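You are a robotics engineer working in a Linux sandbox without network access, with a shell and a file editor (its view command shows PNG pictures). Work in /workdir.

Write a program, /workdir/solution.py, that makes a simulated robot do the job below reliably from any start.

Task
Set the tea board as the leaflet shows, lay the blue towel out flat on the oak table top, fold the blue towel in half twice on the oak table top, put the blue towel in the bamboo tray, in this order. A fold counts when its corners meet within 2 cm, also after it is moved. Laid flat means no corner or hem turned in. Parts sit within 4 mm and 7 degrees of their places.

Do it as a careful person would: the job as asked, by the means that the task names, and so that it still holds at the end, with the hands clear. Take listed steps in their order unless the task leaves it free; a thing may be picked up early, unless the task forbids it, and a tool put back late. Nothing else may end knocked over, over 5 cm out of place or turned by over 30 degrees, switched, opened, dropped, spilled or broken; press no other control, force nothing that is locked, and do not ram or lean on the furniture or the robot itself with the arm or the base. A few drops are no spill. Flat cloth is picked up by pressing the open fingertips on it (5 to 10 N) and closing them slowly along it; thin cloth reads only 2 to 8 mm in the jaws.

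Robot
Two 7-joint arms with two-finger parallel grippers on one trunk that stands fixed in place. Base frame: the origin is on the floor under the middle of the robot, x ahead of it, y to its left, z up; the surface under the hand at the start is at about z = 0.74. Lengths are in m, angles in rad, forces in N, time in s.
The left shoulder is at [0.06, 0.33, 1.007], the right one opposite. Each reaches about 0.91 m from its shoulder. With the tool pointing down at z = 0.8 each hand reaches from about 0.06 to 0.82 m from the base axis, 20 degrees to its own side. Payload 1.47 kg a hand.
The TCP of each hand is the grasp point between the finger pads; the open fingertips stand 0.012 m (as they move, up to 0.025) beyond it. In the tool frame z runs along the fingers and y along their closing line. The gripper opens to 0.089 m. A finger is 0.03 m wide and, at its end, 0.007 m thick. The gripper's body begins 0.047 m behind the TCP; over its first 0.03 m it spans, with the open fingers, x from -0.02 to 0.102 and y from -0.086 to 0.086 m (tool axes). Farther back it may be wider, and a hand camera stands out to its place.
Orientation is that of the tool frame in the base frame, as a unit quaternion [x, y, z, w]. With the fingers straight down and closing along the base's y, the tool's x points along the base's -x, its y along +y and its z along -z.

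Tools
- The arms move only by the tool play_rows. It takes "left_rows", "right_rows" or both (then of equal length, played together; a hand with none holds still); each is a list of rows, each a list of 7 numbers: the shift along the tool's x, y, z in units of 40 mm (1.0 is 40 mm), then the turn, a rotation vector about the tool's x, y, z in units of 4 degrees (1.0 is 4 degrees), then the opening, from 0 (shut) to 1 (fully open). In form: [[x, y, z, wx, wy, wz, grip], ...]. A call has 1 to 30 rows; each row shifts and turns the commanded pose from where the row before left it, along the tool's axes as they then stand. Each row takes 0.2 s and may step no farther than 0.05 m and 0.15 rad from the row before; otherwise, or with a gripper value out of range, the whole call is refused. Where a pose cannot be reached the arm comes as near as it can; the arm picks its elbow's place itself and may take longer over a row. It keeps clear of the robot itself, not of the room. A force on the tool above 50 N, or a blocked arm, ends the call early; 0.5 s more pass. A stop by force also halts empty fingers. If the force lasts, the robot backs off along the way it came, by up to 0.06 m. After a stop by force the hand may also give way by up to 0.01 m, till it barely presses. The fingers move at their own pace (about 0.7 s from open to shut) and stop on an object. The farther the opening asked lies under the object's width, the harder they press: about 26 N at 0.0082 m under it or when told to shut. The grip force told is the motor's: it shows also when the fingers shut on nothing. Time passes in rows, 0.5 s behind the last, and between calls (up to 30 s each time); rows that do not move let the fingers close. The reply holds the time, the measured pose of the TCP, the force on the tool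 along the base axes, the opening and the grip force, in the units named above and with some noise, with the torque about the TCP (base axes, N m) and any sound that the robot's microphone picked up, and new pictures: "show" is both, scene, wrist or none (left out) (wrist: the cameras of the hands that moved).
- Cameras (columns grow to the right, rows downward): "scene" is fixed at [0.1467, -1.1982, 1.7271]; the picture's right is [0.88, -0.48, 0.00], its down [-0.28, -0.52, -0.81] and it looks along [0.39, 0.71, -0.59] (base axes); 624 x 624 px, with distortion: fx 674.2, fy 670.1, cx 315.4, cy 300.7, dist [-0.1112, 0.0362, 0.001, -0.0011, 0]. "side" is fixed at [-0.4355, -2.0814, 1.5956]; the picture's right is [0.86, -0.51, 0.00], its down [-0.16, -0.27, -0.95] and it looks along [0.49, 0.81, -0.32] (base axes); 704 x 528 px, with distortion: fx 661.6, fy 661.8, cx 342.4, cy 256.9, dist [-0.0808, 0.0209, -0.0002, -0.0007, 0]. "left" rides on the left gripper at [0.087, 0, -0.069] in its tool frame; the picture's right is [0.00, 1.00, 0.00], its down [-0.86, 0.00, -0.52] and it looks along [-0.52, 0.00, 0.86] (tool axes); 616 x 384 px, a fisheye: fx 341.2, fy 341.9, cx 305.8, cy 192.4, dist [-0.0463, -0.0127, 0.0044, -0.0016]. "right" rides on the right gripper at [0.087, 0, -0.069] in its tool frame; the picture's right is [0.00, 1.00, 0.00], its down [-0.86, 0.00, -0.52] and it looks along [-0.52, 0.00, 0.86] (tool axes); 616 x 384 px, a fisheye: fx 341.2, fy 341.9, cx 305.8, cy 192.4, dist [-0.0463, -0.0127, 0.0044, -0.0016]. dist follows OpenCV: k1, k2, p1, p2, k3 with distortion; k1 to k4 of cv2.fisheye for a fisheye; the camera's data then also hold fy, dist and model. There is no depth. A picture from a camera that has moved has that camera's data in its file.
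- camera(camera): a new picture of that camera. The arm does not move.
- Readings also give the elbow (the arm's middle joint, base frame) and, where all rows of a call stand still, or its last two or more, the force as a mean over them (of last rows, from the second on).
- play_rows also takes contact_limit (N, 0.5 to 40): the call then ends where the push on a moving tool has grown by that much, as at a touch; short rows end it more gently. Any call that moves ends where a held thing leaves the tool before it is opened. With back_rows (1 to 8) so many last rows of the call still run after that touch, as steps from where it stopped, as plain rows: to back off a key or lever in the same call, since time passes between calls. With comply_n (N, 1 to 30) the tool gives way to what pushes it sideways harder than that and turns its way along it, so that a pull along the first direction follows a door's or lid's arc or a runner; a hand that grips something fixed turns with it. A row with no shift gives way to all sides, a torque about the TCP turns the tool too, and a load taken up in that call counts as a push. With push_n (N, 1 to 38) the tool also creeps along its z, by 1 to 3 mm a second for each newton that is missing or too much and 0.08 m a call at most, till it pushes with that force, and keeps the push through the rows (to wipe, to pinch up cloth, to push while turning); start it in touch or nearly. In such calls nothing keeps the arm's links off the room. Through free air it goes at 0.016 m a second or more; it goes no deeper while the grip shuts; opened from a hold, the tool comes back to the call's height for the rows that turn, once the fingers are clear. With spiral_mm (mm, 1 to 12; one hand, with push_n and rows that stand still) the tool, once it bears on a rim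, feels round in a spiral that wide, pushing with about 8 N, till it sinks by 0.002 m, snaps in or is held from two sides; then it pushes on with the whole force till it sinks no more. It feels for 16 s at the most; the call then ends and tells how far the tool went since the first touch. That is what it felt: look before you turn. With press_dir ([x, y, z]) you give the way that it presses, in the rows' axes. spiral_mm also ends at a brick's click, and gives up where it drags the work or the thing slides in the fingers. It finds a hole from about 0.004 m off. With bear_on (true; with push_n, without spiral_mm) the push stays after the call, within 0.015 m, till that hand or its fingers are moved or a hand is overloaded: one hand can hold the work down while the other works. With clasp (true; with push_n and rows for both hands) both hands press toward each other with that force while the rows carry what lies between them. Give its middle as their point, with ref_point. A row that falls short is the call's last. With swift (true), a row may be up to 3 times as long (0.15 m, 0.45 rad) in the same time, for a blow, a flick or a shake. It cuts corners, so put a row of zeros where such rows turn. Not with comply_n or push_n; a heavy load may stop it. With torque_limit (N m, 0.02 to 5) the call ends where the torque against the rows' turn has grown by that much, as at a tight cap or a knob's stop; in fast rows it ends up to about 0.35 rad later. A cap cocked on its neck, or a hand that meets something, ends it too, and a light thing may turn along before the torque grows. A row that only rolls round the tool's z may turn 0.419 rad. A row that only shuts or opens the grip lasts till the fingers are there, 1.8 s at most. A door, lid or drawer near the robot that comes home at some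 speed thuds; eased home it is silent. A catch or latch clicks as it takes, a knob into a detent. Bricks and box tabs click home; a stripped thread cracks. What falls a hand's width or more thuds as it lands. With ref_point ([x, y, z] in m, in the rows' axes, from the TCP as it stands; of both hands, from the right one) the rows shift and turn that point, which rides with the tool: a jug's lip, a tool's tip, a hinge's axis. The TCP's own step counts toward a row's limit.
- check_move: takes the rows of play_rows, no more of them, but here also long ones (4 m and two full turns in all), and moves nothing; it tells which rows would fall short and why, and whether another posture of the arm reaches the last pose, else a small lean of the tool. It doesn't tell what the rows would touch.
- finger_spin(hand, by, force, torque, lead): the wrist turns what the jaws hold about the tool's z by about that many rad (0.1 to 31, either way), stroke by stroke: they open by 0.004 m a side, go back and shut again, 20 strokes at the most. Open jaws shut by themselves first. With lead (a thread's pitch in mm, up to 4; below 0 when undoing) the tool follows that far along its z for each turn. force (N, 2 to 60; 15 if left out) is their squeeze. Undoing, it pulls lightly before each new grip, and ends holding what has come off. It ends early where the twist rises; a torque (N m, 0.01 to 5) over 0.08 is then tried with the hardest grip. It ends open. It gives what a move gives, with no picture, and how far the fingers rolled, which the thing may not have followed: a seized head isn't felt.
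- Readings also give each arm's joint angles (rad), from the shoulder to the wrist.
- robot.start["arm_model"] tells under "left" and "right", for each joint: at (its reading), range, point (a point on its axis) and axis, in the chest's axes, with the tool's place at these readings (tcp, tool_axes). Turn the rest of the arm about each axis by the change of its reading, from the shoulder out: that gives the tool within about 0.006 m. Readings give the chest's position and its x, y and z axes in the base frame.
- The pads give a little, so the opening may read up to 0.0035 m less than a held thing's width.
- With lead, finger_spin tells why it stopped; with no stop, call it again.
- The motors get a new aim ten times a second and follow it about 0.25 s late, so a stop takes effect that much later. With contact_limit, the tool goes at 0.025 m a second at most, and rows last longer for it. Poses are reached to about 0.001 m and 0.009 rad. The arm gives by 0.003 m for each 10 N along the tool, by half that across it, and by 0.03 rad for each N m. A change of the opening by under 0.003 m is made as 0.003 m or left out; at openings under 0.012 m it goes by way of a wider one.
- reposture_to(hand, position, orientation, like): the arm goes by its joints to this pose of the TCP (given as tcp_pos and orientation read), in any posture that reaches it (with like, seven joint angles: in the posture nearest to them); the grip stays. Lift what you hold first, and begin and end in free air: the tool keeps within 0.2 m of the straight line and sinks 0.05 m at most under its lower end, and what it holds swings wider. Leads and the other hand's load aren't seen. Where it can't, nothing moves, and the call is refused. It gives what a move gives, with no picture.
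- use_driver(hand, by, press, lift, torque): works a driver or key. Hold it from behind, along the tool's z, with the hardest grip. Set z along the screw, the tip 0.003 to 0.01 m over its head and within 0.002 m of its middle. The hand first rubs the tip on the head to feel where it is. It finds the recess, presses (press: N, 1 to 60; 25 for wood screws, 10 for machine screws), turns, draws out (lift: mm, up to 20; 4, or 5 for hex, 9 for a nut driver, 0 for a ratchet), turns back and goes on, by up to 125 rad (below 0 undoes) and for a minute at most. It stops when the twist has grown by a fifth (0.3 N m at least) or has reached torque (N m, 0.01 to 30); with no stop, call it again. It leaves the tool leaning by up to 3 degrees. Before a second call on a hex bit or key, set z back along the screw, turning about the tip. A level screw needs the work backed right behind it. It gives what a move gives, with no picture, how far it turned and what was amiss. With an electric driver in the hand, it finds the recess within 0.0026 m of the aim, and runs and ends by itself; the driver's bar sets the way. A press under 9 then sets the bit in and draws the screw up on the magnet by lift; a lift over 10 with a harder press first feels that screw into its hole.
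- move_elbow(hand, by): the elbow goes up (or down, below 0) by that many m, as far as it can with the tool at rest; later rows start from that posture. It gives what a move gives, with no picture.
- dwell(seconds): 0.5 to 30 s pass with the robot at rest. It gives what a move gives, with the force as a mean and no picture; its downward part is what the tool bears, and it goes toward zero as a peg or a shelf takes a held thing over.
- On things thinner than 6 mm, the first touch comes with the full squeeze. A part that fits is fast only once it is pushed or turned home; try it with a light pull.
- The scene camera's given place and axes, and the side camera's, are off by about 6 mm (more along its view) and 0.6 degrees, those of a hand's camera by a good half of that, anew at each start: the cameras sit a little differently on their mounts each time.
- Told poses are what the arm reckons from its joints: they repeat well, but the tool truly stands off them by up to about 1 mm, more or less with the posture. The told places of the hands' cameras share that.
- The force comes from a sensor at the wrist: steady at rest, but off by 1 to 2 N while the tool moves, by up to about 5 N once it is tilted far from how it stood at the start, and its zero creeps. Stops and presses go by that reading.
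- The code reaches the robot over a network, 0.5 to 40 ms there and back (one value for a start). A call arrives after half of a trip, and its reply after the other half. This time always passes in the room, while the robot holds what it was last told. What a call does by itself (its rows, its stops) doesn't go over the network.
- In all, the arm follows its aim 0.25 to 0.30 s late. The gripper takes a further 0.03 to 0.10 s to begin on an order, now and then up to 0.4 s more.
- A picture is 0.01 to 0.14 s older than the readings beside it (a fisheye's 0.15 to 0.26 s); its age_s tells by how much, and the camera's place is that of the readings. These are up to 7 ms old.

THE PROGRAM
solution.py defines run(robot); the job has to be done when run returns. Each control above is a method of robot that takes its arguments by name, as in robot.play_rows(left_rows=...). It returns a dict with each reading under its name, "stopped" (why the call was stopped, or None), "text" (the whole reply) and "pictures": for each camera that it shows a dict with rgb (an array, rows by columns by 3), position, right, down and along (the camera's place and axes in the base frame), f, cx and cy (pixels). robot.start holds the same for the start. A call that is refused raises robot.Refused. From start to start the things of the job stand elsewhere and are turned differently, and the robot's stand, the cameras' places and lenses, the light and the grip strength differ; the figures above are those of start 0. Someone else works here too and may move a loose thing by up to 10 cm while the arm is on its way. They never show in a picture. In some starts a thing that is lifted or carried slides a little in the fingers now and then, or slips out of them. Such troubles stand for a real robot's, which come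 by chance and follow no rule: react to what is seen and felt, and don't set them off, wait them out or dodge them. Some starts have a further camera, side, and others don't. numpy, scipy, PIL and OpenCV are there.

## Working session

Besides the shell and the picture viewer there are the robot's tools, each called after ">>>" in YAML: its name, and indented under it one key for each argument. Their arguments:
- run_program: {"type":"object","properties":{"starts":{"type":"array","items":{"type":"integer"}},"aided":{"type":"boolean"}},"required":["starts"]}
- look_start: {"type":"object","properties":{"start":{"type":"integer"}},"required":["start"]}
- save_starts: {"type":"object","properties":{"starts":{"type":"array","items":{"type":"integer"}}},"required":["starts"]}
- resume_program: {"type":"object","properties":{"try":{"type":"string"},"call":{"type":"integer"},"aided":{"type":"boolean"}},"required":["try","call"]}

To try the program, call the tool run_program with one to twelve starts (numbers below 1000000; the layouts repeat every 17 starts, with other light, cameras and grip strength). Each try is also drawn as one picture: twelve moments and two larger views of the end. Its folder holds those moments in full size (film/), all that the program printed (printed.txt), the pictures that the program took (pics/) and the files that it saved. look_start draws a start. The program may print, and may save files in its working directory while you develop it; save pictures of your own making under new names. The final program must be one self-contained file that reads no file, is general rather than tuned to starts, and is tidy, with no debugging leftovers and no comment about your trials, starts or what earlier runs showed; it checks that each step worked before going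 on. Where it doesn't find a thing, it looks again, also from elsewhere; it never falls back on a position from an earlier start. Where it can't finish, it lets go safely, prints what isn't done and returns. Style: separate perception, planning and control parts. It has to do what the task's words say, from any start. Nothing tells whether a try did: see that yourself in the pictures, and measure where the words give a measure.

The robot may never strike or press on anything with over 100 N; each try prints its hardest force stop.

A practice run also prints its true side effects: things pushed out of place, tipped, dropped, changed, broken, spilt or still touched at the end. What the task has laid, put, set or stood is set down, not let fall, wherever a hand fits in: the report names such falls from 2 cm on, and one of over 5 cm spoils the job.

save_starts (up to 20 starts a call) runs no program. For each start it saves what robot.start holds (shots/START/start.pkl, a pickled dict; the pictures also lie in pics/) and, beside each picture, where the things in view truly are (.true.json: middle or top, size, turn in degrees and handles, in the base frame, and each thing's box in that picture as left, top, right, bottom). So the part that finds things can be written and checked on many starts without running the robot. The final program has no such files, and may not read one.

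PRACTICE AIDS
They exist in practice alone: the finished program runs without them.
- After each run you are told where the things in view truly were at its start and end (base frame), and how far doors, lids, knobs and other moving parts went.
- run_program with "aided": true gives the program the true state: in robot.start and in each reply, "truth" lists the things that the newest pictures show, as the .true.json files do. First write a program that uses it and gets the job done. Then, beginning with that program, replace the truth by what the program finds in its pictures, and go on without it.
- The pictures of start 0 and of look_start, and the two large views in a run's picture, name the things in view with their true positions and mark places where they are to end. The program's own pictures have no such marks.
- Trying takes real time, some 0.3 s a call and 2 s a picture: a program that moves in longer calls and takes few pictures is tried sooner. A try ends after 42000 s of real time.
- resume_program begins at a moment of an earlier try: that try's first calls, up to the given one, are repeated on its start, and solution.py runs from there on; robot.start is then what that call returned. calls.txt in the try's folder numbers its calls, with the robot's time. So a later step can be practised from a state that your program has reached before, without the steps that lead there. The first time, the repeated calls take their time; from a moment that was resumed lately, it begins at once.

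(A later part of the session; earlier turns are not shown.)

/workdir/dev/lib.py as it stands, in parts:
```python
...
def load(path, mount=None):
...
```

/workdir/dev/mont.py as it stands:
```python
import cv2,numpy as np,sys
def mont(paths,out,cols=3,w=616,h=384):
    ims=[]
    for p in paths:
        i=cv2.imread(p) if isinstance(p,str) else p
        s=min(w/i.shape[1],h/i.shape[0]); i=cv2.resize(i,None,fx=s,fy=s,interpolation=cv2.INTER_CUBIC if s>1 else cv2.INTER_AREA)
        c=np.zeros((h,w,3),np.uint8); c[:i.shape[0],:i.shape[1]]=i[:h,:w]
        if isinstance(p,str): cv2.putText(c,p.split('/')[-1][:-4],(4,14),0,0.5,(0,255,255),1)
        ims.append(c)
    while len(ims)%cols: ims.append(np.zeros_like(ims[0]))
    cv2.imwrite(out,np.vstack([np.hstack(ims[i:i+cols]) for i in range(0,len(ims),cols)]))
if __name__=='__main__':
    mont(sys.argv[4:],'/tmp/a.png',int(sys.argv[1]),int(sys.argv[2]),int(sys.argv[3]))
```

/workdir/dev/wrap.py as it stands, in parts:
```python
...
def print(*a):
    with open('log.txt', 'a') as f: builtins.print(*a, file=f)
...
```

```bash
cd /workdir; cat parts/22_tea_sight.py; sed -E 's/ M\[.*//' runs/021_start379/trace.txt | cut -c1-190 | head -70
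```

```text
# ---------------------------------------------------------------- perception: the tea set

def soft(x, width):
    return np.clip(0.5 + x / (2 * width), 0.0, 1.0)


def is_green(t):
    return soft(-0.2 - t[..., 1] + 0.5 * t[..., 2], 0.06)


def is_clay(t):
    return soft(t[..., 1] - 0.135, 0.04)


def is_grey(t):
    return soft(-0.1 - t[..., 1], 0.03) * soft(-0.17 - t[..., 2], 0.04) * (1 - is_green(t)) * (1 - is_blue(t))


def is_blue(t):
    return soft(-0.47 - t[..., 2], 0.05)


def is_dark_wood(t):
    return soft(-0.35 - t[..., 0], 0.15) * soft(t[..., 1] - 0.015, 0.025) * soft(-0.02 - t[..., 2], 0.03)


def is_oak(t):
    return soft(0.085 - abs(t[..., 1] - 0.01), 0.02) * soft(t[..., 2] + 0.11, 0.03) * soft(t[..., 0] + 0.9, 0.1)


@dataclass(frozen=True, eq=False)
class Kind:
    """A round part. Rims are (radius, height, change of tone outward); bands are
    (inner radius, outer radius, colour test, weight) at the first rim's height."""
    name: str
    radius: float
    height: float
    rims: tuple
    bands: tuple
    grip_width: float
    grip_height: float      # of the fingertips, over the part's foot


LIGHTER, DARKER = (1.0, 0.0, 0.0), (-1.0, 0.0, 0.0)
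POT = Kind("teapot", 0.043, 0.064, ((0.0241, 0.064, LIGHTER),),
           ((0.0, 0.036, is_clay, 1.0), (0.0, 0.02, lambda t: soft(-1.05 - t[..., 0], 0.3), 0.3)), 0.086, 0.012)
INFUSER = Kind("infuser", 0.030, 0.038, ((0.0297, 0.038, (0.0, 1.5, 1.5)), (0.0214, 0.038, LIGHTER)),
               ((0.02, 0.028, is_grey, 1.0), (0.033, 0.037, is_grey, -0.8)), 0.059, 0.029)
LID = Kind("lid", 0.029, 0.032, ((0.0294, 0.0085, (0.3, -2.5, 1.0)),),
           ((0.0, 0.026, is_clay, 1.0), (0.034, 0.039, is_clay, -0.8)), 0.014, 0.019)
CUP = Kind("cup", 0.024, 0.041, ((0.0207, 0.041, LIGHTER),),
           ((0.0, 0.021, is_green, 1.0), (0.03, 0.034, is_green, -0.5)), 0.048, 0.017)

BOARD_SIZE = np.array([0.259, 0.155])
BOARD_TOP, RING_TOP = 0.012, 0.017
POT_SEAT = np.array([-0.0685, 0.0])
CUP_SEATS = np.array([[0.0225, -0.0364], [0.0225, 0.0364], [0.089, -0.0364], [0.089, 0.0364]])
RINGS = [(POT_SEAT, 0.0317, 0.0376)] + [(seat, 0.0169, 0.023) for seat in CUP_SEATS]


@dataclass(eq=False)
class Thing:
    kind: Kind
    foot: np.ndarray        # the middle of its underside
    quality: float = 0.0
    spout: float = 0.0      # the teapot's only: the way that it points


@dataclass
class Board:
    middle: np.ndarray      # on the table
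    yaw: float              # from the teapot's seat toward the cups' seats
    quality: float = 0.0

    def point(self, local, height=BOARD_TOP):
        return at(self.middle[:2] + turned(local, self.yaw), self.middle[2] + height)


def spokes(count):
    angles = np.arange(count) * 2 * math.pi / count
    return np.stack([np.cos(angles), np.sin(angles)], -1)


def plane_grid(low, high, step):
    xs, ys = np.arange(low[0], high[0], step), np.arange(low[1], high[1], step)
    return np.stack(np.meshgrid(xs, ys, indexing="ij"), -1)


def part_outline(kind, foot, count=48):
    """Points on a part's rims, their outward normals and the changes of tone across them."""
    out = spokes(count)
    return (np.vstack([foot + at(out * radius, z) for radius, z, _ in kind.rims]),
            np.vstack([at(out, 0.0)] * len(kind.rims)),
            np.vstack([np.tile(change, (count, 1)) for _, _, change in kind.rims]))


def board_outline(board, eye, rings=RINGS):
    """Like part_outline; a wall that faces the eye ends at its foot, any other at its top."""
    pieces = []
    for seat, inner, outer in rings:
        out = spokes(32)
        pieces.append((seat + out * inner, -out, BOARD_TOP, RING_TOP, DARKER))
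        pieces.append((seat + out * outer, out, BOARD_TOP, RING_TOP, DARKER))
    for out in spokes(4):
        along = np.linspace(-0.45, 0.45, 20)[:, None] * left_of(out)
        pieces.append(((out / 2 + along) * BOARD_SIZE, np.tile(out, (20, 1)), 0.0, BOARD_TOP, LIGHTER))
    points, normals, changes = [], [], []
    for local, out, low, high, change in pieces:
        rim, normal = board.point(local, high), at(turned(out, board.yaw), 0.0)
        rim[np.sum((eye - rim) * normal, 1) > 0, 2] -= high - low
        points.append(rim)
        normals.append(normal)
        changes.append(np.tile(change, (len(rim), 1)))
    return np.vstack(points), np.vstack(normals), np.vstack(changes)


def find_edges(view, outline, reach):
    """The sharpest fitting edge along each normal: which points have one, its pixel, the
    normal in the picture, and how many points are in view."""
    points, normals, changes = outline
    across = view.project(points + normals * 0.001) - view.project(points - normals * 0.001)
    step = 0.002 * 0.5 / max(np.median(np.linalg.norm(across, axis=1)), 0.2)
    count = int(reach / step) + 4
    offsets = np.arange(-count, count + 1) * step
    tones, seen = view.sample(points[:, None] + normals[:, None] * offsets[:, None])
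    level = np.einsum("nkc,nc->nk", tones, changes)
    slope = (level[:, 4:] - level[:, :-4]) * (seen[:, 4:] & seen[:, :-4])
    best = np.argmax(slope[:, 1:-1], 1) + 1
    a, b, c = (slope[np.arange(len(best)), best + k] for k in (-1, 0, 1))
    shift = offsets[best + 2] + step * np.clip((a - c) / np.minimum(2 * (a - 2 * b + c), -1e-6), -0.5, 0.5)
    in_view = seen[:, count - 3:count + 4].all(1)
    found = np.flatnonzero(in_view & (b > 0.06) & (b >= a) & (b >= c))
    pixels = view.project(points + normals * shift[:, None])
    tangents = np.cross(UP, normals) * 0.001
    along = view.project(points + tangents) - view.project(points - tangents)
    across = np.stack([along[:, 1], -along[:, 0]], -1) / np.linalg.norm(along, axis=1)[:, None]
    return found, pixels[found], across[found], int(in_view.sum())


def fit_outline(views, outline_of, guess, spread, reaches=(0.005, 0.002)):
    """Fits the values behind outline_of(values, view) to the edges in the views. spread is how
    far each may stray from the guess. Returns them, and the share of the outline that fits."""
    guess, spread = np.asarray(guess, float), np.asarray(spread, float)
    values, steps, quality = guess, np.zeros(len(guess)), 0.0
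    for reach in reaches:
        edges = [find_edges(view, outline_of(values, view), reach) for view in views]

        def misses(trial):
            parts = []
            for view, (found, pixels, across, _) in zip(views, edges):
                points = outline_of(trial, view)[0][found]
                parts.append(np.sum((view.project(points) - pixels) * across, 1))
            return np.concatenate(parts)

        if sum(len(e[0]) for e in edges) < 12:
            return guess, 0.0
        steps = optimize.least_squares(lambda s: np.append(misses(guess + s * spread), 0.3 * s), steps,
                                       loss="cauchy", f_scale=0.6, max_nfev=15, xtol=1e-3, ftol=1e-3).x
        values = guess + steps * spread
        whole = len(views) * len(outline_of(values, views[0])[0])
        distance = min(norm(outline_of(values, view)[0].mean(0) - view.place) for view in views)
        leeway = max(1.3, 0.0008 * views[0].focal[0] / distance)
        quality = np.sum(abs(misses(values)) < leeway) / max(sum(e[3] for e in edges), 0.45 * whole)
    return values, float(quality)


def fit_part(view, kind, foot, spread=(0.01, 0.01, 0.0), reaches=(0.005, 0.002)):
    """The part's exact place near foot; spread is how unsure that is along each axis."""
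    foot, quality = fit_outline([view], lambda foot, _: part_outline(kind, foot), foot, spread, reaches)
    inner, outer, has_colour, _ = kind.bands[0]
    band = np.linspace(inner, outer, 4)[:, None, None] * spokes(16)
    tones, seen = view.sample(foot + at(band, kind.rims[0][1]))
    coloured = seen.any() and has_colour(tones)[seen].mean() > 0.4
    return Thing(kind, foot, quality if coloured else 0.0)


def find_parts(view, kind, z, low, high, most=4):
    """Parts of a kind that stand at the height z within a rectangle, the clearest first."""
    step = 0.002
    grid = plane_grid(np.subtract(low, 0.04), np.add(high, 0.04), step)
    tones, seen = view.sample(at(grid, z + kind.rims[0][1]))
    radius = np.linalg.norm(plane_grid((-0.04, -0.04), (0.041, 0.041), step), axis=-1)
    score = np.zeros(seen.shape, np.float32)
    for inner, outer, test, weight in kind.bands:
        band = ((radius >= inner) & (radius <= outer)).astype(np.float32)
        hits = cv2.filter2D((test(tones) * seen).astype(np.float32), -1, band / band.sum())
        score += weight * hits
    peaks = np.argwhere((score == ndimage.maximum_filter(score, 15)) & (score > 0.45))
    things = []
    for i, j in sorted(peaks, key=lambda ij: -score[tuple(ij)])[:most + 6]:
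        thing = fit_part(view, kind, at(grid[i, j], z), reaches=(0.009, 0.005, 0.002))
        inside = np.all(thing.foot[:2] >= low) and np.all(thing.foot[:2] <= high)
        if inside and thing.quality > 0.62 and all(norm(thing.foot - t.foot) > 0.03 for t in things):
            things.append(thing)
    return sorted(things, key=lambda t: -t.quality)[:most]


SPOUT_LINE = np.array([[0.048, 0.030], [0.053, 0.034], [0.058, 0.039], [0.061, 0.044], [0.064, 0.050], [0.066, 0.054]])
HANDLE_LINE = np.array([[0.046, 0.049], [0.052, 0.050], [0.059, 0.049], [0.065, 0.044], [0.068, 0.036],
                        [0.066, 0.027], [0.059, 0.021], [0.052, 0.020]])


def find_spout(views, foot):
    """The way that the teapot's spout points, and by how much it beats the opposite way."""
    line = np.vstack([SPOUT_LINE, HANDLE_LINE * [-1, 1]])
    ways = spokes(360)
    points = foot + at(ways[:, None] * line[:, :1], np.broadcast_to(line[:, 1], (360, len(line))))
    aside = at(np.stack([-ways[:, 1], ways[:, 0]], -1), 0.0)[:, None] * 0.008
    scores = np.zeros(360)
    for view in views:
        tones, seen = view.sample(points)
        redness = np.clip(tones[..., 1] - 0.3 * tones[..., 2], 0.05, 0.3) / 0.25
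        sight = points - view.place
        beside = np.cross(sight / np.linalg.norm(sight, axis=-1, keepdims=True), foot + 0.032 * UP - points)
        weight = seen * (np.linalg.norm(beside, axis=-1) > 0.043)
        scores += np.sum((redness - 0.7) * weight, 1) / len(line)
    scores = ndimage.gaussian_filter1d(scores, 2, mode="wrap")
    best = int(np.argmax(scores))
    rival = max(scores[(best + k) % 360] for k in range(30, 331))
    return wrap(math.radians(best)), float(scores[best] - rival)


def fit_board(views, board, rings=RINGS, reaches=(0.004, 0.002)):
    def outline(values, view):
        return board_outline(Board(at(values[:2], board.middle[2]), values[2]), view.place, rings)

    values, quality = fit_outline(views, outline, (*board.middle[:2], board.yaw), (0.01, 0.01, 0.05), reaches)
    return Board(at(values[:2], board.middle[2]), values[2], quality)


def find_board(view, z, low, high, rings=RINGS):
    """The board within a rectangle, or None. Dark wood gives its outline, the rings its front."""
    step = 0.003
    grid = plane_grid(np.subtract(low, 0.16), np.add(high, 0.16), step)
    tones, seen = view.sample(at(grid, z + BOARD_TOP))
    wood = ((is_dark_wood(tones) * (1 - is_clay(tones)) - 0.8 * is_oak(tones) - is_grey(tones)) * seen).astype(np.float32)
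    patch = plane_grid((-0.159, -0.159), (0.16, 0.16), step)
    candidates = []
    for yaw in np.radians(np.arange(0, 180, 4)):
        beyond = np.max(abs(turned(patch, -yaw)) - BOARD_SIZE / 2, -1)
        kernel = (beyond < 0) * (1.0 + 2.0 * (beyond > -0.012)) - 3.0 * ((beyond > 0) & (beyond < 0.012))
        score = cv2.filter2D(wood, -1, kernel.astype(np.float32), borderType=cv2.BORDER_CONSTANT)
        i, j = np.unravel_index(np.argmax(score), score.shape)
        candidates.append((score[i, j], grid[i, j], yaw))
    _, middle, yaw = max(candidates, key=lambda c: c[0])
    boards = [fit_board([view], Board(at(middle, z), yaw + flip), rings, (0.008, 0.004, 0.002)) for flip in (0, math.pi)]
    best = max(boards, key=lambda b: b.quality)
    return best if best.quality > 0.55 else None


def calibrate(views, board):
    """The camera's true seat on its mount and the board's place, from views of it from all round."""
    def outline(values, view):
        view.remount(values[3:])
        return board_outline(Board(at(values[:2], board.middle[2]), values[2]), view.place)

    spread = (0.01, 0.01, 0.05) + (0.003,) * 3 + (0.008,) * 3
    values, quality = fit_outline(views, outline, (*board.middle[:2], board.yaw, *np.zeros(6)), spread,
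                                  (0.007, 0.005, 0.003, 0.002))
    return values[3:], Board(at(values[:2], board.middle[2]), values[2], quality)

1 t=1.0 real=3 _run_module_as_main/_run_code/reposture  | l [0.3598, 0.33, 1.0396] F[0.1, 0.1, 0.1] op0.0888
2 t=2.8 real=8 _run_module_as_main/_run_code/reposture  | r [0.3596, -0.33, 1.0399] F[0.0, 0.4, 0.0] op0.0888
3 t=5.3 real=15 lookout/look_from/travel  | r [0.4086, 0.0201, 1.0686] F[-0.1, 0.2, 0.6] op0.0888
4 camera pics/005_right.png lookout/look_from/view
5 t=8.0 real=24 lookout/look_from/travel  | r [0.4074, -0.3601, 1.067] F[-0.2, -0.3, 0.8] op0.0888
6 camera pics/007_right.png lookout/look_from/view
7 t=12.2 real=38 calibrate/look_from/travel  | r [0.4532, -0.2069, 0.9147] F[0.1, -0.1, 0.2] op0.0888
8 camera pics/010_right.png calibrate/look_from/view
9 t=15.8 real=49 calibrate/look_from/travel  | r [0.506, -0.2139, 0.8932] F[-0.1, -0.5, 0.3] op0.0888
10 camera pics/012_right.png calibrate/look_from/view
11 t=19.9 real=61 calibrate/look_from/travel  | r [0.4564, -0.208, 0.9454] F[-0.3, 0.4, -0.4] op0.0888
12 camera pics/015_right.png calibrate/look_from/view
13 t=23.9 real=73 calibrate/look_from/travel  | r [0.5082, -0.2311, 0.8917] F[-0.1, 0.3, 0.1] op0.0888
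14 camera pics/017_right.png calibrate/look_from/view
15 t=29.3 real=92 measure_pot/look_from/travel  | r [0.3139, -0.4559, 0.8937] F[0.2, -0.3, 0.4] op0.0888
16 camera pics/020_right.png measure_pot/look_from/view
17 t=33.0 real=106 hover/look_from/travel  | r [0.3681, -0.4314, 0.8647] F[0.1, 0.1, 0.3] op0.0888
18 camera pics/022_right.png hover/look_from/view
19 t=34.6 real=112 set_part/take_and_set/grip  | r [0.3306, -0.4147, 0.8208] F[0.0, -0.1, 0.5] op0.0888
20 t=37.6 real=121 set_part/take_and_set/grip  | r [0.332, -0.4152, 0.7652] F[0.1, 0.1, 0.4] op0.0888
21 t=38.5 real=125 take_and_set/grip/jaws  | r [0.3318, -0.4153, 0.7661] F[-1.0, 0.6, 1.7] op0.0855
22 t=42.7 real=147 take_and_set/deliver/carry  | r [0.5081, -0.1378, 0.7992] F[-4.0, -2.6, 13.2] op0.0840
23 camera pics/029_right.png take_and_set/deliver/view
24 t=47.1 real=174 take_and_set/deliver/carry  | r [0.5835, -0.0068, 0.7967] F[-1.5, -1.0, 16.2] op0.0837
25 camera pics/031_right.png take_and_set/deliver/view
26 t=48.3 real=182 deliver/feel_into_seat/lower  | r [0.5835, -0.0071, 0.7964] F[5.0, 0.2, 15.6] op0.0837
27 t=49.3 real=188 deliver/feel_into_seat/lower stopped in row 2 (right hand): the force on the tool changed by as much as was asked; the commanded pose now l | r [0.5835, -0.007, 0.7964] F[
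28 t=50.4 real=193 deliver/feel_into_seat/lower  | r [0.5813, -0.0065, 0.7985] F[0.3, 0.0, -1.5] op0.0837
29 t=51.6 real=199 deliver/feel_into_seat/lower stopped in row 3 (right hand): the force on the tool changed by as much as was asked; the commanded pose now l | r [0.5815, -0.0071, 0.7963] F
30 t=52.7 real=205 deliver/feel_into_seat/lower  | r [0.5788, -0.0053, 0.7986] F[0.1, 0.0, -1.4] op0.0837
31 t=53.7 real=209 deliver/feel_into_seat/lower stopped in row 2 (right hand): the force on the tool changed by as much as was asked; the commanded pose now l | r [0.5791, -0.0054, 0.7977] F
32 t=54.9 real=216 deliver/feel_into_seat/lower  | r [0.5777, -0.0065, 0.7991] F[0.1, 0.3, -1.3] op0.0837
33 t=56.0 real=221 deliver/feel_into_seat/lower stopped in row 3 (right hand): the force on the tool changed by as much as was asked; the commanded pose now l | r [0.578, -0.0065, 0.7981] F[
34 t=57.2 real=226 deliver/feel_into_seat/lower  | r [0.5792, -0.0087, 0.7993] F[-0.2, 0.1, -1.5] op0.0837
35 t=58.4 real=232 deliver/feel_into_seat/lower stopped in row 4 (right hand): the force on the tool changed by as much as was asked; the commanded pose now l | r [0.5805, -0.0083, 0.7963] F
36 t=59.5 real=238 deliver/feel_into_seat/lower  | r [0.5797, -0.0068, 0.7986] F[0.0, -0.1, -1.7] op0.0837
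37 t=60.7 real=245 deliver/feel_into_seat/lower stopped in row 3 (right hand): the force on the tool changed by as much as was asked; the commanded pose now l | r [0.58, -0.0074, 0.7966] F[0
38 t=61.6 real=249 take_and_set/let_go/jaws  | r [0.5799, -0.0074, 0.7967] F[-0.1, 0.1, 0.2] op0.0888
39 t=63.0 real=253 set_part/take_and_set/let_go  | r [0.5796, -0.0074, 0.8583] F[0.2, -0.1, -0.4] op0.0888
40 t=64.5 real=257 hover/look_from/travel  | r [0.6193, -0.0066, 0.8764] F[0.2, 0.0, 0.4] op0.0888
41 camera pics/050_right.png hover/look_from/view
42 t=68.1 real=270 measure_pot/look_from/travel  | r [0.58, -0.051, 0.9062] F[0.2, -0.2, 0.2] op0.0888
43 camera pics/053_right.png measure_pot/look_from/view
44 t=74.7 real=291 lookout/look_from/travel  | r [0.4433, 0.0068, 1.0444] F[0.2, 0.2, 0.9] op0.0888
45 t=77.1 real=299 lookout/look_from/travel  | r [0.4103, 0.0204, 1.0694] F[0.2, 0.0, 0.5] op0.0888
46 camera pics/057_right.png lookout/look_from/view
47 t=80.8 real=312 lookout/look_from/travel  | r [0.4085, -0.3596, 1.0687] F[0.2, -0.1, 0.6] op0.0888
48 camera pics/060_right.png lookout/look_from/view
49 t=83.8 real=325 lookout/look_from/travel  | r [0.298, -0.1999, 1.0686] F[-0.1, 0.3, 0.7] op0.0888
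50 camera pics/062_right.png lookout/look_from/view
51 t=87.3 real=337 lookout/look_from/travel  | r [0.3281, 0.1, 1.068] F[0.1, 0.2, 0.7] op0.0888
52 camera pics/065_right.png lookout/look_from/view
53 t=93.1 real=358 lookout/look_from/travel  | r [0.4781, -0.5206, 1.0713] F[0.3, -0.1, 0.8] op0.0888
54 camera pics/068_right.png lookout/look_from/view
55 t=96.7 real=371 lookout/look_from/travel  | r [0.5478, -0.1487, 1.0671] F[-0.2, 0.5, 0.9] op0.0888
56 camera pics/070_right.png lookout/look_from/view
57 t=99.8 real=383 lookout/look_from/travel  | r [0.4089, 0.0202, 1.068] F[0.2, 0.1, 0.7] op0.0888
58 camera pics/073_right.png lookout/look_from/view
59 t=103.5 real=397 lookout/look_from/travel  | r [0.4084, -0.3604, 1.0688] F[-0.1, 0.1, 0.8] op0.0888
60 camera pics/075_right.png lookout/look_from/view
61 t=106.4 real=408 lookout/look_from/travel  | r [0.2977, -0.1995, 1.0675] F[0.0, 0.5, 0.7] op0.0888
62 camera pics/078_right.png lookout/look_from/view
63 t=109.8 real=421 lookout/look_from/travel  | r [0.3299, 0.1003, 1.0677] F[0.1, 0.1, 0.4] op0.0888
64 camera pics/080_right.png lookout/look_from/view
65 t=115.7 real=441 lookout/look_from/travel  | r [0.4785, -0.5202, 1.0684] F[0.1, -0.3, 0.8] op0.0888
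66 camera pics/083_right.png lookout/look_from/view
67 t=119.3 real=454 lookout/look_from/travel  | r [0.549, -0.1491, 1.0683] F[0.0, 0.4, 0.6] op0.0888
68 camera pics/085_right.png lookout/look_from/view
69 t=122.4 real=466 lookout/look_from/travel  | r [0.4069, 0.019, 1.0684] F[0.1, 0.1, 0.3] op0.0888
70 camera pics/088_right.png lookout/look_from/view
```

```bash
cd /workdir; R=runs/021_start379/pics; python3 dev/mont.py 3 616 384 $R/005_right.png $R/022_right.png $R/029_right.png $R/031_right.png $R/050_right.png $R/053_right.png; python3 - <<'E'
import json
for f in ('005','022','029','031','050'):
    m=json.load(open(f'/workdir/runs/021_start379/pics/{f}_right.meta'))
    print(f,[(t['name'][-6:],t.get('centre'),t.get('yaw'),t.get('tilt')) for t in m['truth'] if t['name'] in('tea board','clay teapot','blue towel','tea infuser')])
E
grep -h "board [0-9]\{2,3\}\." runs/0{14,21,19}*/log.txt runs/0*/printed.txt 2>/dev/null | head -20; grep -l "board [0-9]\{2,3\}\." runs/*/log.txt runs/*/printed.txt
```

```text
005 [(' board', [0.508, -0.208, 0.748], -89.0, 0), ('teapot', [0.331, -0.415, 0.772], -112.0, 0), ('nfuser', [0.248, -0.252, 0.759], -52.0, 0), (' towel', [0.429, 0.145, 0.757], None, None)]
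022 [(' board', [0.508, -0.208, 0.748], -89.0, 0), ('teapot', [0.331, -0.415, 0.772], -112.0, 0), ('nfuser', [0.248, -0.252, 0.759], -52.0, 0), (' towel', [0.429, 0.145, 0.757], None, None)]
029 [(' board', [0.579, -0.077, 0.748], -90.0, 0), ('teapot', [0.488, -0.139, 0.79], -96.0, 35), ('nfuser', [0.248, -0.252, 0.759], -52.0, 0), (' towel', [0.429, 0.145, 0.757], None, None)]
031 [(' board', [0.579, -0.075, 0.748], -90.0, 0), ('teapot', [0.561, -0.007, 0.795], -98.0, 44), ('nfuser', [0.248, -0.252, 0.759], -52.0, 0), (' towel', [0.429, 0.145, 0.757], None, None)]
050 [(' board', [0.579, -0.075, 0.748], -90.0, 0), ('teapot', [0.558, -0.008, 0.796], -98.0, 47), ('nfuser', [0.248, -0.252, 0.759], -52.0, 0), (' towel', [0.429, 0.145, 0.757], None, None)]
   board 151.3 0.72
runs/021_start379/log.txt
```

View /tmp/a.png

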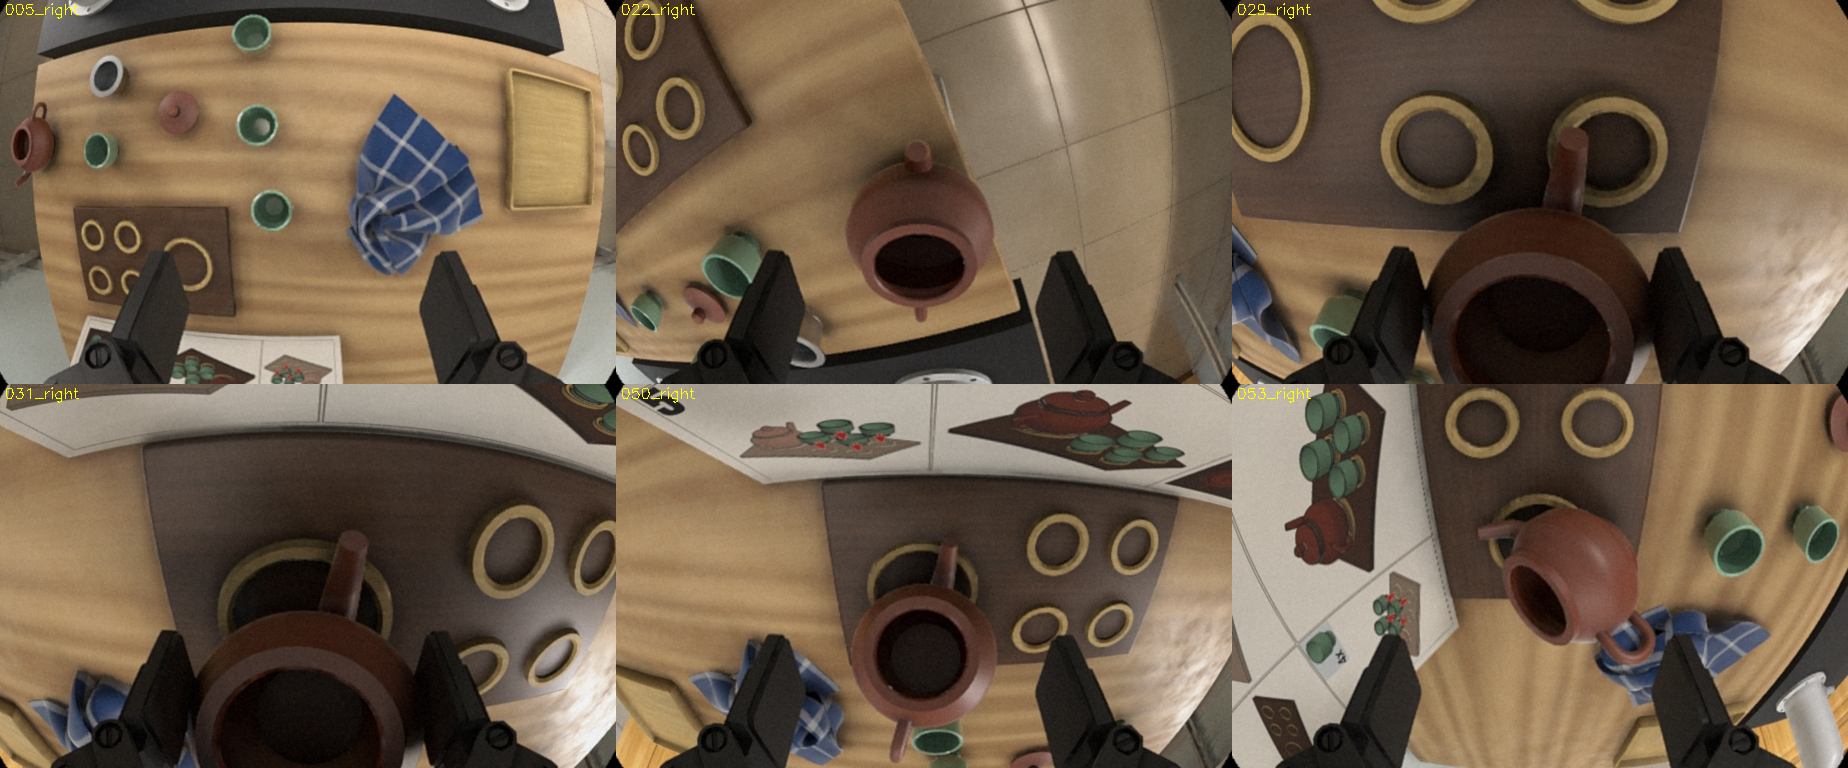

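```bash
cd /workdir; grep -H "in hand" runs/*/log.txt runs/*/printed.txt 2>/dev/null | awk '{print}' | python3 -c "
import sys,re
n=0
for l in sys.stdin:
    v=[float(x) for x in re.search(r'\[(.*?)\]',l).group(1).split()]; q=float(l.split()[-1]); n+=1
    if abs(v[2])>2.5 or q<0.6: print(l.strip())
print(n)"; echo; grep -H "lower: ended" runs/*/log.txt runs/*/printed.txt 2>/dev/null | python3 -c "
import sys,re
for l in sys.stdin:
    v=[float(x) for x in re.search(r'\[(.*?)\]',l).group(1).split()]
    if abs(v[2])>2.5 and '379' not in l: print(l.strip())" | head -30; grep -l "left the tool\|leaves the tool\|slipped\|no longer" runs/*/trace.txt | head -30; ls runs/021_start379/ runs/021_start379/film; grep -h "stopped" runs/*/trace.txt | sed -E 's/.*stopped in row [0-9]+//; s/\|.*//' | cut -c1-70 | sort | uniq -c
```

```text
runs/006_start1/log.txt:   lower: ended [0.3 0.5 5.5]
runs/006_start3/log.txt:   lower: ended [ 0.5 -0.2  3.2]
runs/006_start5/log.txt:   lower: ended [ 1.9 -0.3 11.6]
runs/006_start6/log.txt:   lower: ended [0.4 0.2 3.8]
runs/008_start0/log.txt:   lower: ended [ 0.8 -0.2  3.2]
runs/008_start0/log.txt:   lower: ended [ 0.3 -1.   3. ]
runs/008_start0/log.txt:   lower: ended [ 0.7 -1.1  2.8]
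runs/008_start0/log.txt:   lower: ended [1.2 0.5 3.2]
runs/008_start0/log.txt:   lower: ended [-0.2  0.4  4.7]
runs/008_start0/log.txt:   lower: ended [-0.2  0.9  4.2]
runs/008_start0/log.txt:   lower: ended [ 0.3 -0.4 -3.3]
runs/008_start13/log.txt:   lower: ended [ 0.3 -0.1  4.3]
runs/008_start13/log.txt:   lower: ended [-0.2 -1.3 10.5]
runs/008_start13/log.txt:   lower: ended [ 0.9 -0.5  4.3]
runs/008_start2/log.txt:   lower: ended [0.4 0.1 8.4]
runs/008_start5/log.txt:   lower: ended [ 0.8 -0.3  7.8]
runs/008_start9/log.txt:   lower: ended [0.8 0.4 5.1]
runs/008_start9/log.txt:   lower: ended [ 0.5  0.5 11.7]
runs/010_start4/log.txt:   lower: ended [0.5 0.2 7.7]
runs/010_start4/log.txt:   lower: ended [-0.3  0.2  8. ]
runs/010_start4/log.txt:   lower: ended [-0.3  0.6  8.3]
runs/010_start4/log.txt:   lower: ended [ 0.4 -0.6  7.4]
runs/010_start4/log.txt:   lower: ended [0.5 0.1 4. ]
runs/010_start4/log.txt:   lower: ended [-0.7  0.2  7. ]
runs/010_start4/log.txt:   lower: ended [ 0.1 -0.6  5.7]
runs/010_start4/log.txt:   lower: ended [0.  0.  9.5]
runs/010_start4/log.txt:   lower: ended [-0.4 -0.1  9.6]
runs/010_start4/log.txt:   lower: ended [ 0.3 -0.2  9.2]
runs/010_start4/log.txt:   lower: ended [1.1 0.6 9.5]
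runs/010_start4/log.txt:   lower: ended [-0.7  0.9  9.4]
runs/008_start5/trace.txt
runs/012_start11/trace.txt
runs/012_start15/trace.txt
runs/012_start8/trace.txt
runs/013_start13/trace.txt
runs/013_start30/trace.txt
runs/013_start39/trace.txt
runs/013_start5/trace.txt
runs/013_start56/trace.txt
runs/013_start64/trace.txt
runs/013_start90/trace.txt
runs/014_start156/trace.txt
runs/014_start168/trace.txt
runs/021_start210/trace.txt
runs/021_start228/trace.txt
runs/021_start304/trace.txt
runs/021_start353/trace.txt
runs/021_start379/:
calls.txt
film
film.png
log.txt
pics
printed.txt
solution.py
trace.txt

runs/021_start379/film:
00_0s.png
01_12s.png
02_35s.png
03_48s.png
04_60s.png
05_75s.png
06_93s.png
07_106s.png
08_122s.png
09_138s.png
10_171s.png
11_187s.png
      1  (left hand): the arm was blocked (hand on the other arm); the command
     95  (left hand): the force on the tool changed by as much as was asked; t
      4  (left hand): the force on the tool passed its limit at 50 N (the read
      1  (left hand): the force on the tool passed its limit at 62 N (the read
     16  (left hand): the held thing left the tool; the commanded pose is now 
      6  (right hand): the arm was blocked (hand on the other arm); the comman
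    291  (right hand): the force on the tool changed by as much as was asked; 
      1  (right hand): the force on the tool passed its limit at 50 N (the rea
      6  (right hand): the held thing left the tool; the commanded pose is nowTraceback (most recent call last):
  File "<string>", line 5, in <module>
    v=[float(x) for x in re.search(r'\[(.*?)\]',l).group(1).split()]; q=float(l.split()[-1]); n+=1
                                                                        ~~~~~^^^^^^^^^^^^^^^
ValueError: could not convert string to float: '0.]'
```

```bash
cd /workdir; grep -H "in hand" runs/01[0-9]*/log.txt runs/02*/log.txt 2>/dev/null | python3 -c "
import sys,re
n=0
for l in sys.stdin:
    v=[float(x) for x in re.search(r'\[(.*?)\]',l).group(1).split()]
    try: q=float(l.split()[-1])
    except: continue
    n+=1
    if abs(v[2])>2.5 or q<0.6: print(l.strip())
print(n)"; echo; grep -H "lower: ended" runs/01[1-9]*/log.txt runs/02*/log.txt 2>/dev/null | python3 -c "
import sys,re
for l in sys.stdin:
    v=[float(x) for x in re.search(r'\[(.*?)\]',l).group(1).split()]
    if abs(v[2])>2.5 and '379' not in l: print(l.strip())" | head -30;  grep -H "left the tool" runs/008_start5/trace.txt runs/014*/trace.txt runs/021*/trace.txt | sed -E 's/stopped in row ([0-9]+) \((\w+) hand\).*commanded[^|]*/row \1 \2 /; s/ M\[[^|]*//g' | cut -c1-210; grep -H "passed its limit\|blocked" runs/014*/trace.txt runs/021*/trace.txt | cut -c1-200; sed -n 19,24p runs/021_start379/calls.txt | cut -c1-300; python3 dev/mont.py 2 624 624 runs/021_start379/film/02_35s.png runs/021_start379/film/03_48s.png
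```

```text
runs/010_start4/log.txt:   in hand [0. 0. 0.] 0.0
runs/010_start4/log.txt:   in hand [0. 0. 0.] 0.0
runs/010_start4/log.txt:   in hand [-5.4 -0.5  5.7] 0.5
runs/010_start4/log.txt:   in hand [-3.9  0.8  4.5] 0.9
runs/010_start4/log.txt:   in hand [2.2 2.8 4.9] 1.0
runs/010_start8/log.txt:   in hand [0. 0. 0.] 0.0
runs/010_start8/log.txt:   in hand [2.7 0.3 3.4] 0.6
runs/014_start102/log.txt:   in hand [0.1 1.6 4.7] 0.82
runs/014_start102/log.txt:   in hand [2.7 3.6 5.4] 1.0
runs/014_start106/log.txt:   in hand [0. 0. 0.] 0.0
runs/014_start106/log.txt:   in hand [-3.1 -1.1 -8.6] 0.66
runs/014_start113/log.txt:   in hand [0. 0. 0.] 0.0
runs/014_start113/log.txt:   in hand [0.8 0.2 3.1] 0.94
runs/014_start120/log.txt:   in hand [0. 0. 0.] 0.0
runs/014_start120/log.txt:   in hand [ 7.4 -1.4 10.2] 0.0
runs/014_start120/log.txt:   in hand [4.5 2.4 5.6] 0.89
runs/014_start120/log.txt:   in hand [3.2 3.5 5. ] 1.0
runs/014_start124/log.txt:   in hand [0. 0. 0.] 0.0
runs/014_start124/log.txt:   in hand [ 3.5 -0.5  4.1] 0.7
runs/014_start124/log.txt:   in hand [2.9 3.1 5.5] 0.96
runs/014_start128/log.txt:   in hand [0. 0. 0.] 0.0
runs/014_start128/log.txt:   in hand [0.8 0.4 2.5] 0.59
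runs/014_start128/log.txt:   in hand [2.5 2.9 5.1] 0.93
runs/014_start138/log.txt:   in hand [0. 0. 0.] 0.0
runs/014_start138/log.txt:   in hand [ 3.8 -0.3  4.6] 0.65
runs/014_start138/log.txt:   in hand [3.  3.6 5.6] 1.0
runs/014_start144/log.txt:   in hand [0. 0. 0.] 0.0
runs/014_start149/log.txt:   in hand [0. 0. 0.] 0.0
runs/014_start149/log.txt:   in hand [ 3.1 -1.2  4.2] 0.68
runs/014_start156/log.txt:   in hand [0. 0. 0.] 0.0
runs/014_start156/log.txt:   in hand [-0.3 -0.4  1.3] 0.57
runs/014_start156/log.txt:   in hand [4.5 3.5 5.4] 1.0
runs/014_start167/log.txt:   in hand [0. 0. 0.] 0.0
runs/014_start168/log.txt:   in hand [0. 0. 0.] 0.0
runs/014_start168/log.txt:   in hand [3.7 4.6 6. ] 1.0
runs/021_start210/log.txt:   in hand [0. 0. 0.] 0.0
runs/021_start228/log.txt:   in hand [0. 0. 0.] 0.0
runs/021_start228/log.txt:   in hand [-2.8  1.7  3.8] 0.97
runs/021_start248/log.txt:   in hand [0. 0. 0.] 0.0
runs/021_start248/log.txt:   in hand [2.9 3.3 5.7] 0.96
runs/021_start267/log.txt:   in hand [0. 0. 0.] 0.0
runs/021_start267/log.txt:   in hand [ -4.5  -1.1 -12.8] 0.61
runs/021_start267/log.txt:   in hand [3.  3.7 5.7] 1.0
runs/021_start288/log.txt:   in hand [0. 0. 0.] 0.0
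runs/021_start288/log.txt:   in hand [ 1.8 -0.1  0.6] 0.56
runs/021_start304/log.txt:   in hand [ 3.4 -0.1  2.6] 0.56
runs/021_start304/log.txt:   in hand [ 5.6 -1.2  7.1] 0.52
runs/021_start304/log.txt:   in hand [1.5 2.1 4.8] 1.0
runs/021_start309/log.txt:   in hand [0. 0. 0.] 0.0
runs/021_start325/log.txt:   in hand [0. 0. 0.] 0.0
runs/021_start325/log.txt:   in hand [3.4 4.7 5.7] 1.0
runs/021_start353/log.txt:   in hand [ 3.7 -1.6  3.1] 0.65
runs/021_start357/log.txt:   in hand [0. 0. 0.] 0.0
runs/021_start357/log.txt:   in hand [ 0.2 -0.1 -3.4] 0.52
runs/021_start357/log.txt:   in hand [2.1 4.2 5.6] 0.71
runs/021_start379/log.txt:   in hand [0. 0. 0.] 0.0
runs/021_start399/log.txt:   in hand [0. 0. 0.] 0.0
runs/021_start399/log.txt:   in hand [0.4 0.6 1.5] 0.0
178

runs/014_start102/log.txt:   lower: ended [ 0.3  0.1 -2.8]
runs/014_start106/log.txt:   lower: ended [-0.1 -0.5 -5.2]
runs/014_start113/log.txt:   lower: ended [ 0.3 -0.7  2.6]
runs/014_start113/log.txt:   lower: ended [ 0.4  0.4 -2.6]
runs/014_start113/log.txt:   lower: ended [ 0.  -0.4  2.6]
runs/014_start149/log.txt:   lower: ended [-0.3  0.2  2.9]
runs/014_start156/log.txt:   lower: ended [0.6 0.4 2.6]
runs/014_start156/log.txt:   lower: ended [-0.  -0.2  3.1]
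runs/014_start156/log.txt:   lower: ended [-0.6 -0.3  4.7]
runs/014_start156/log.txt:   lower: ended [ 0.6 -0.3  3.1]
runs/021_start267/log.txt:   lower: ended [ 0.1 -0.1 -5. ]
runs/021_start357/log.txt:   lower: ended [ 0.3 -0.1  3.6]
runs/021_start357/log.txt:   lower: ended [-0.   0.3  3.5]
runs/021_start357/log.txt:   lower: ended [-0.2 -0.8  3.6]
runs/021_start357/log.txt:   lower: ended [0.2 0.4 3.5]
runs/021_start357/log.txt:   lower: ended [0.4 0.1 3.9]
runs/021_start357/log.txt:   lower: ended [-0.   0.3  3.4]
runs/008_start5/trace.txt:49 t=74.6 real=216 take_and_set/deliver/carry row 5 right | r [0.4041, -0.1705, 0.8066] F[-0.1, 0.2, -0.2] op0.0012 ff0 q7 0.25
runs/014_start156/trace.txt:129 t=194.9 real=858 hang_and_lay/stretch/carry row 7 left | l [0.1874, 0.3054, 1.1003] F[-0.3, -0.2, 0.5] op0.0004 ff0 q -0.3 -1.2 0.2 2.4 0.2 1.9 1.5 | r [0.2007, 0.1046, 1.098] F[
runs/014_start168/trace.txt:48 t=78.0 real=236 take_and_set/deliver/carry row 5 right | r [0.4185, -0.0706, 0.8357] F[-0.3, -0.1, -0.3] op0.0009 ff0 q 0.1 0.1 0.5 2.3 -0.1 0.7 0.5
runs/014_start168/trace.txt:144 t=240.8 real=1114 hang_and_lay/carry_middle/carry row 4 left | l [0.6602, 0.1241, 0.8504] F[0.2, -0.1, -0.2] op0.0000 ff22 q 0.2 0.7 0.1 1.4 -0.1 1.1 0.8 | r [0.4866, -0.0087, 0.
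runs/021_start210/trace.txt:128 t=206.3 real=1057 g/hang/carry row 4 left | l [0.3281, 0.1722, 0.8468] F[0.0, 0.0, -0.2] op0.0000| r [0.3652, 0.0236, 0.8479] F[-0.1, 0.1, 0.0] op0.0044
runs/021_start228/trace.txt:194 t=365.9 real=2494 smooth/g/smooth row 3 left | l [0.3856, 0.2052, 0.7956] F[0.4, 0.5, -0.3] op0.0800
runs/021_start228/trace.txt:248 t=489.9 real=3502 g/hang/carry row 3 right | l [0.2957, 0.2318, 0.8496] F[0.6, 0.0, -0.1] op0.0025| r [0.2941, -0.0251, 0.8474] F[-0.3, 0.3, 0.1] op0.0000
runs/021_start304/trace.txt:222 t=429.0 real=2750 smooth/g/smooth row 3 left | l [0.431, 0.178, 0.7959] F[0.1, -0.2, -0.2] op0.0799
runs/021_start304/trace.txt:376 t=768.0 real=4964 smooth/g/smooth row 3 left | l [0.4469, 0.1555, 0.7978] F[0.4, 0.7, -1.0] op0.0796
runs/021_start304/trace.txt:392 t=804.2 real=5215 smooth/g/smooth row 3 left | l [0.4105, 0.1882, 0.8003] F[-0.4, 0.5, -1.1] op0.0796
runs/021_start353/trace.txt:241 t=483.2 real=3783 g/hang/carry row 4 right | l [0.5873, 0.0578, 0.8778] F[0.0, 0.5, -0.1] op0.0109| r [0.4836, -0.1421, 0.8795] F[0.2, 0.8, -0.2] op0.0000
runs/014_start128/trace.txt:162 t=264.1 real=1402 approach/travel/unwind stopped in row 4 (right hand): the arm was blocked (hand on the other arm); the commanded pose is now the meas | r [0.3518, 0.2
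runs/014_start128/trace.txt:175 t=283.2 real=1456 approach/travel/unwind stopped in row 4 (right hand): the arm was blocked (hand on the other arm); the commanded pose is now the meas | r [0.352, 0.22
runs/014_start128/trace.txt:190 t=305.6 real=1516 approach/travel/unwind stopped in row 4 (right hand): the arm was blocked (hand on the other arm); the commanded pose is now the meas | r [0.3486, 0.2
runs/014_start128/trace.txt:199 t=319.4 real=1550 approach/travel/unwind stopped in row 4 (right hand): the arm was blocked (hand on the other arm); the commanded pose is now the meas | r [0.3529, 0.2
runs/014_start128/trace.txt:214 t=339.9 real=1597 approach/travel/unwind stopped in row 4 (right hand): the arm was blocked (hand on the other arm); the commanded pose is now the meas | r [0.3484, 0.2
runs/014_start128/trace.txt:227 t=362.1 real=1638 approach/travel/unwind stopped in row 4 (right hand): the arm was blocked (hand on the other arm); the commanded pose is now the meas | r [0.3514, 0.2
19 34.6 s play_rows
20 37.6 s play_rows
21 38.5 s play_rows
22 42.7 s play_rows
23 42.7 s camera
24 47.1 s play_rows
```

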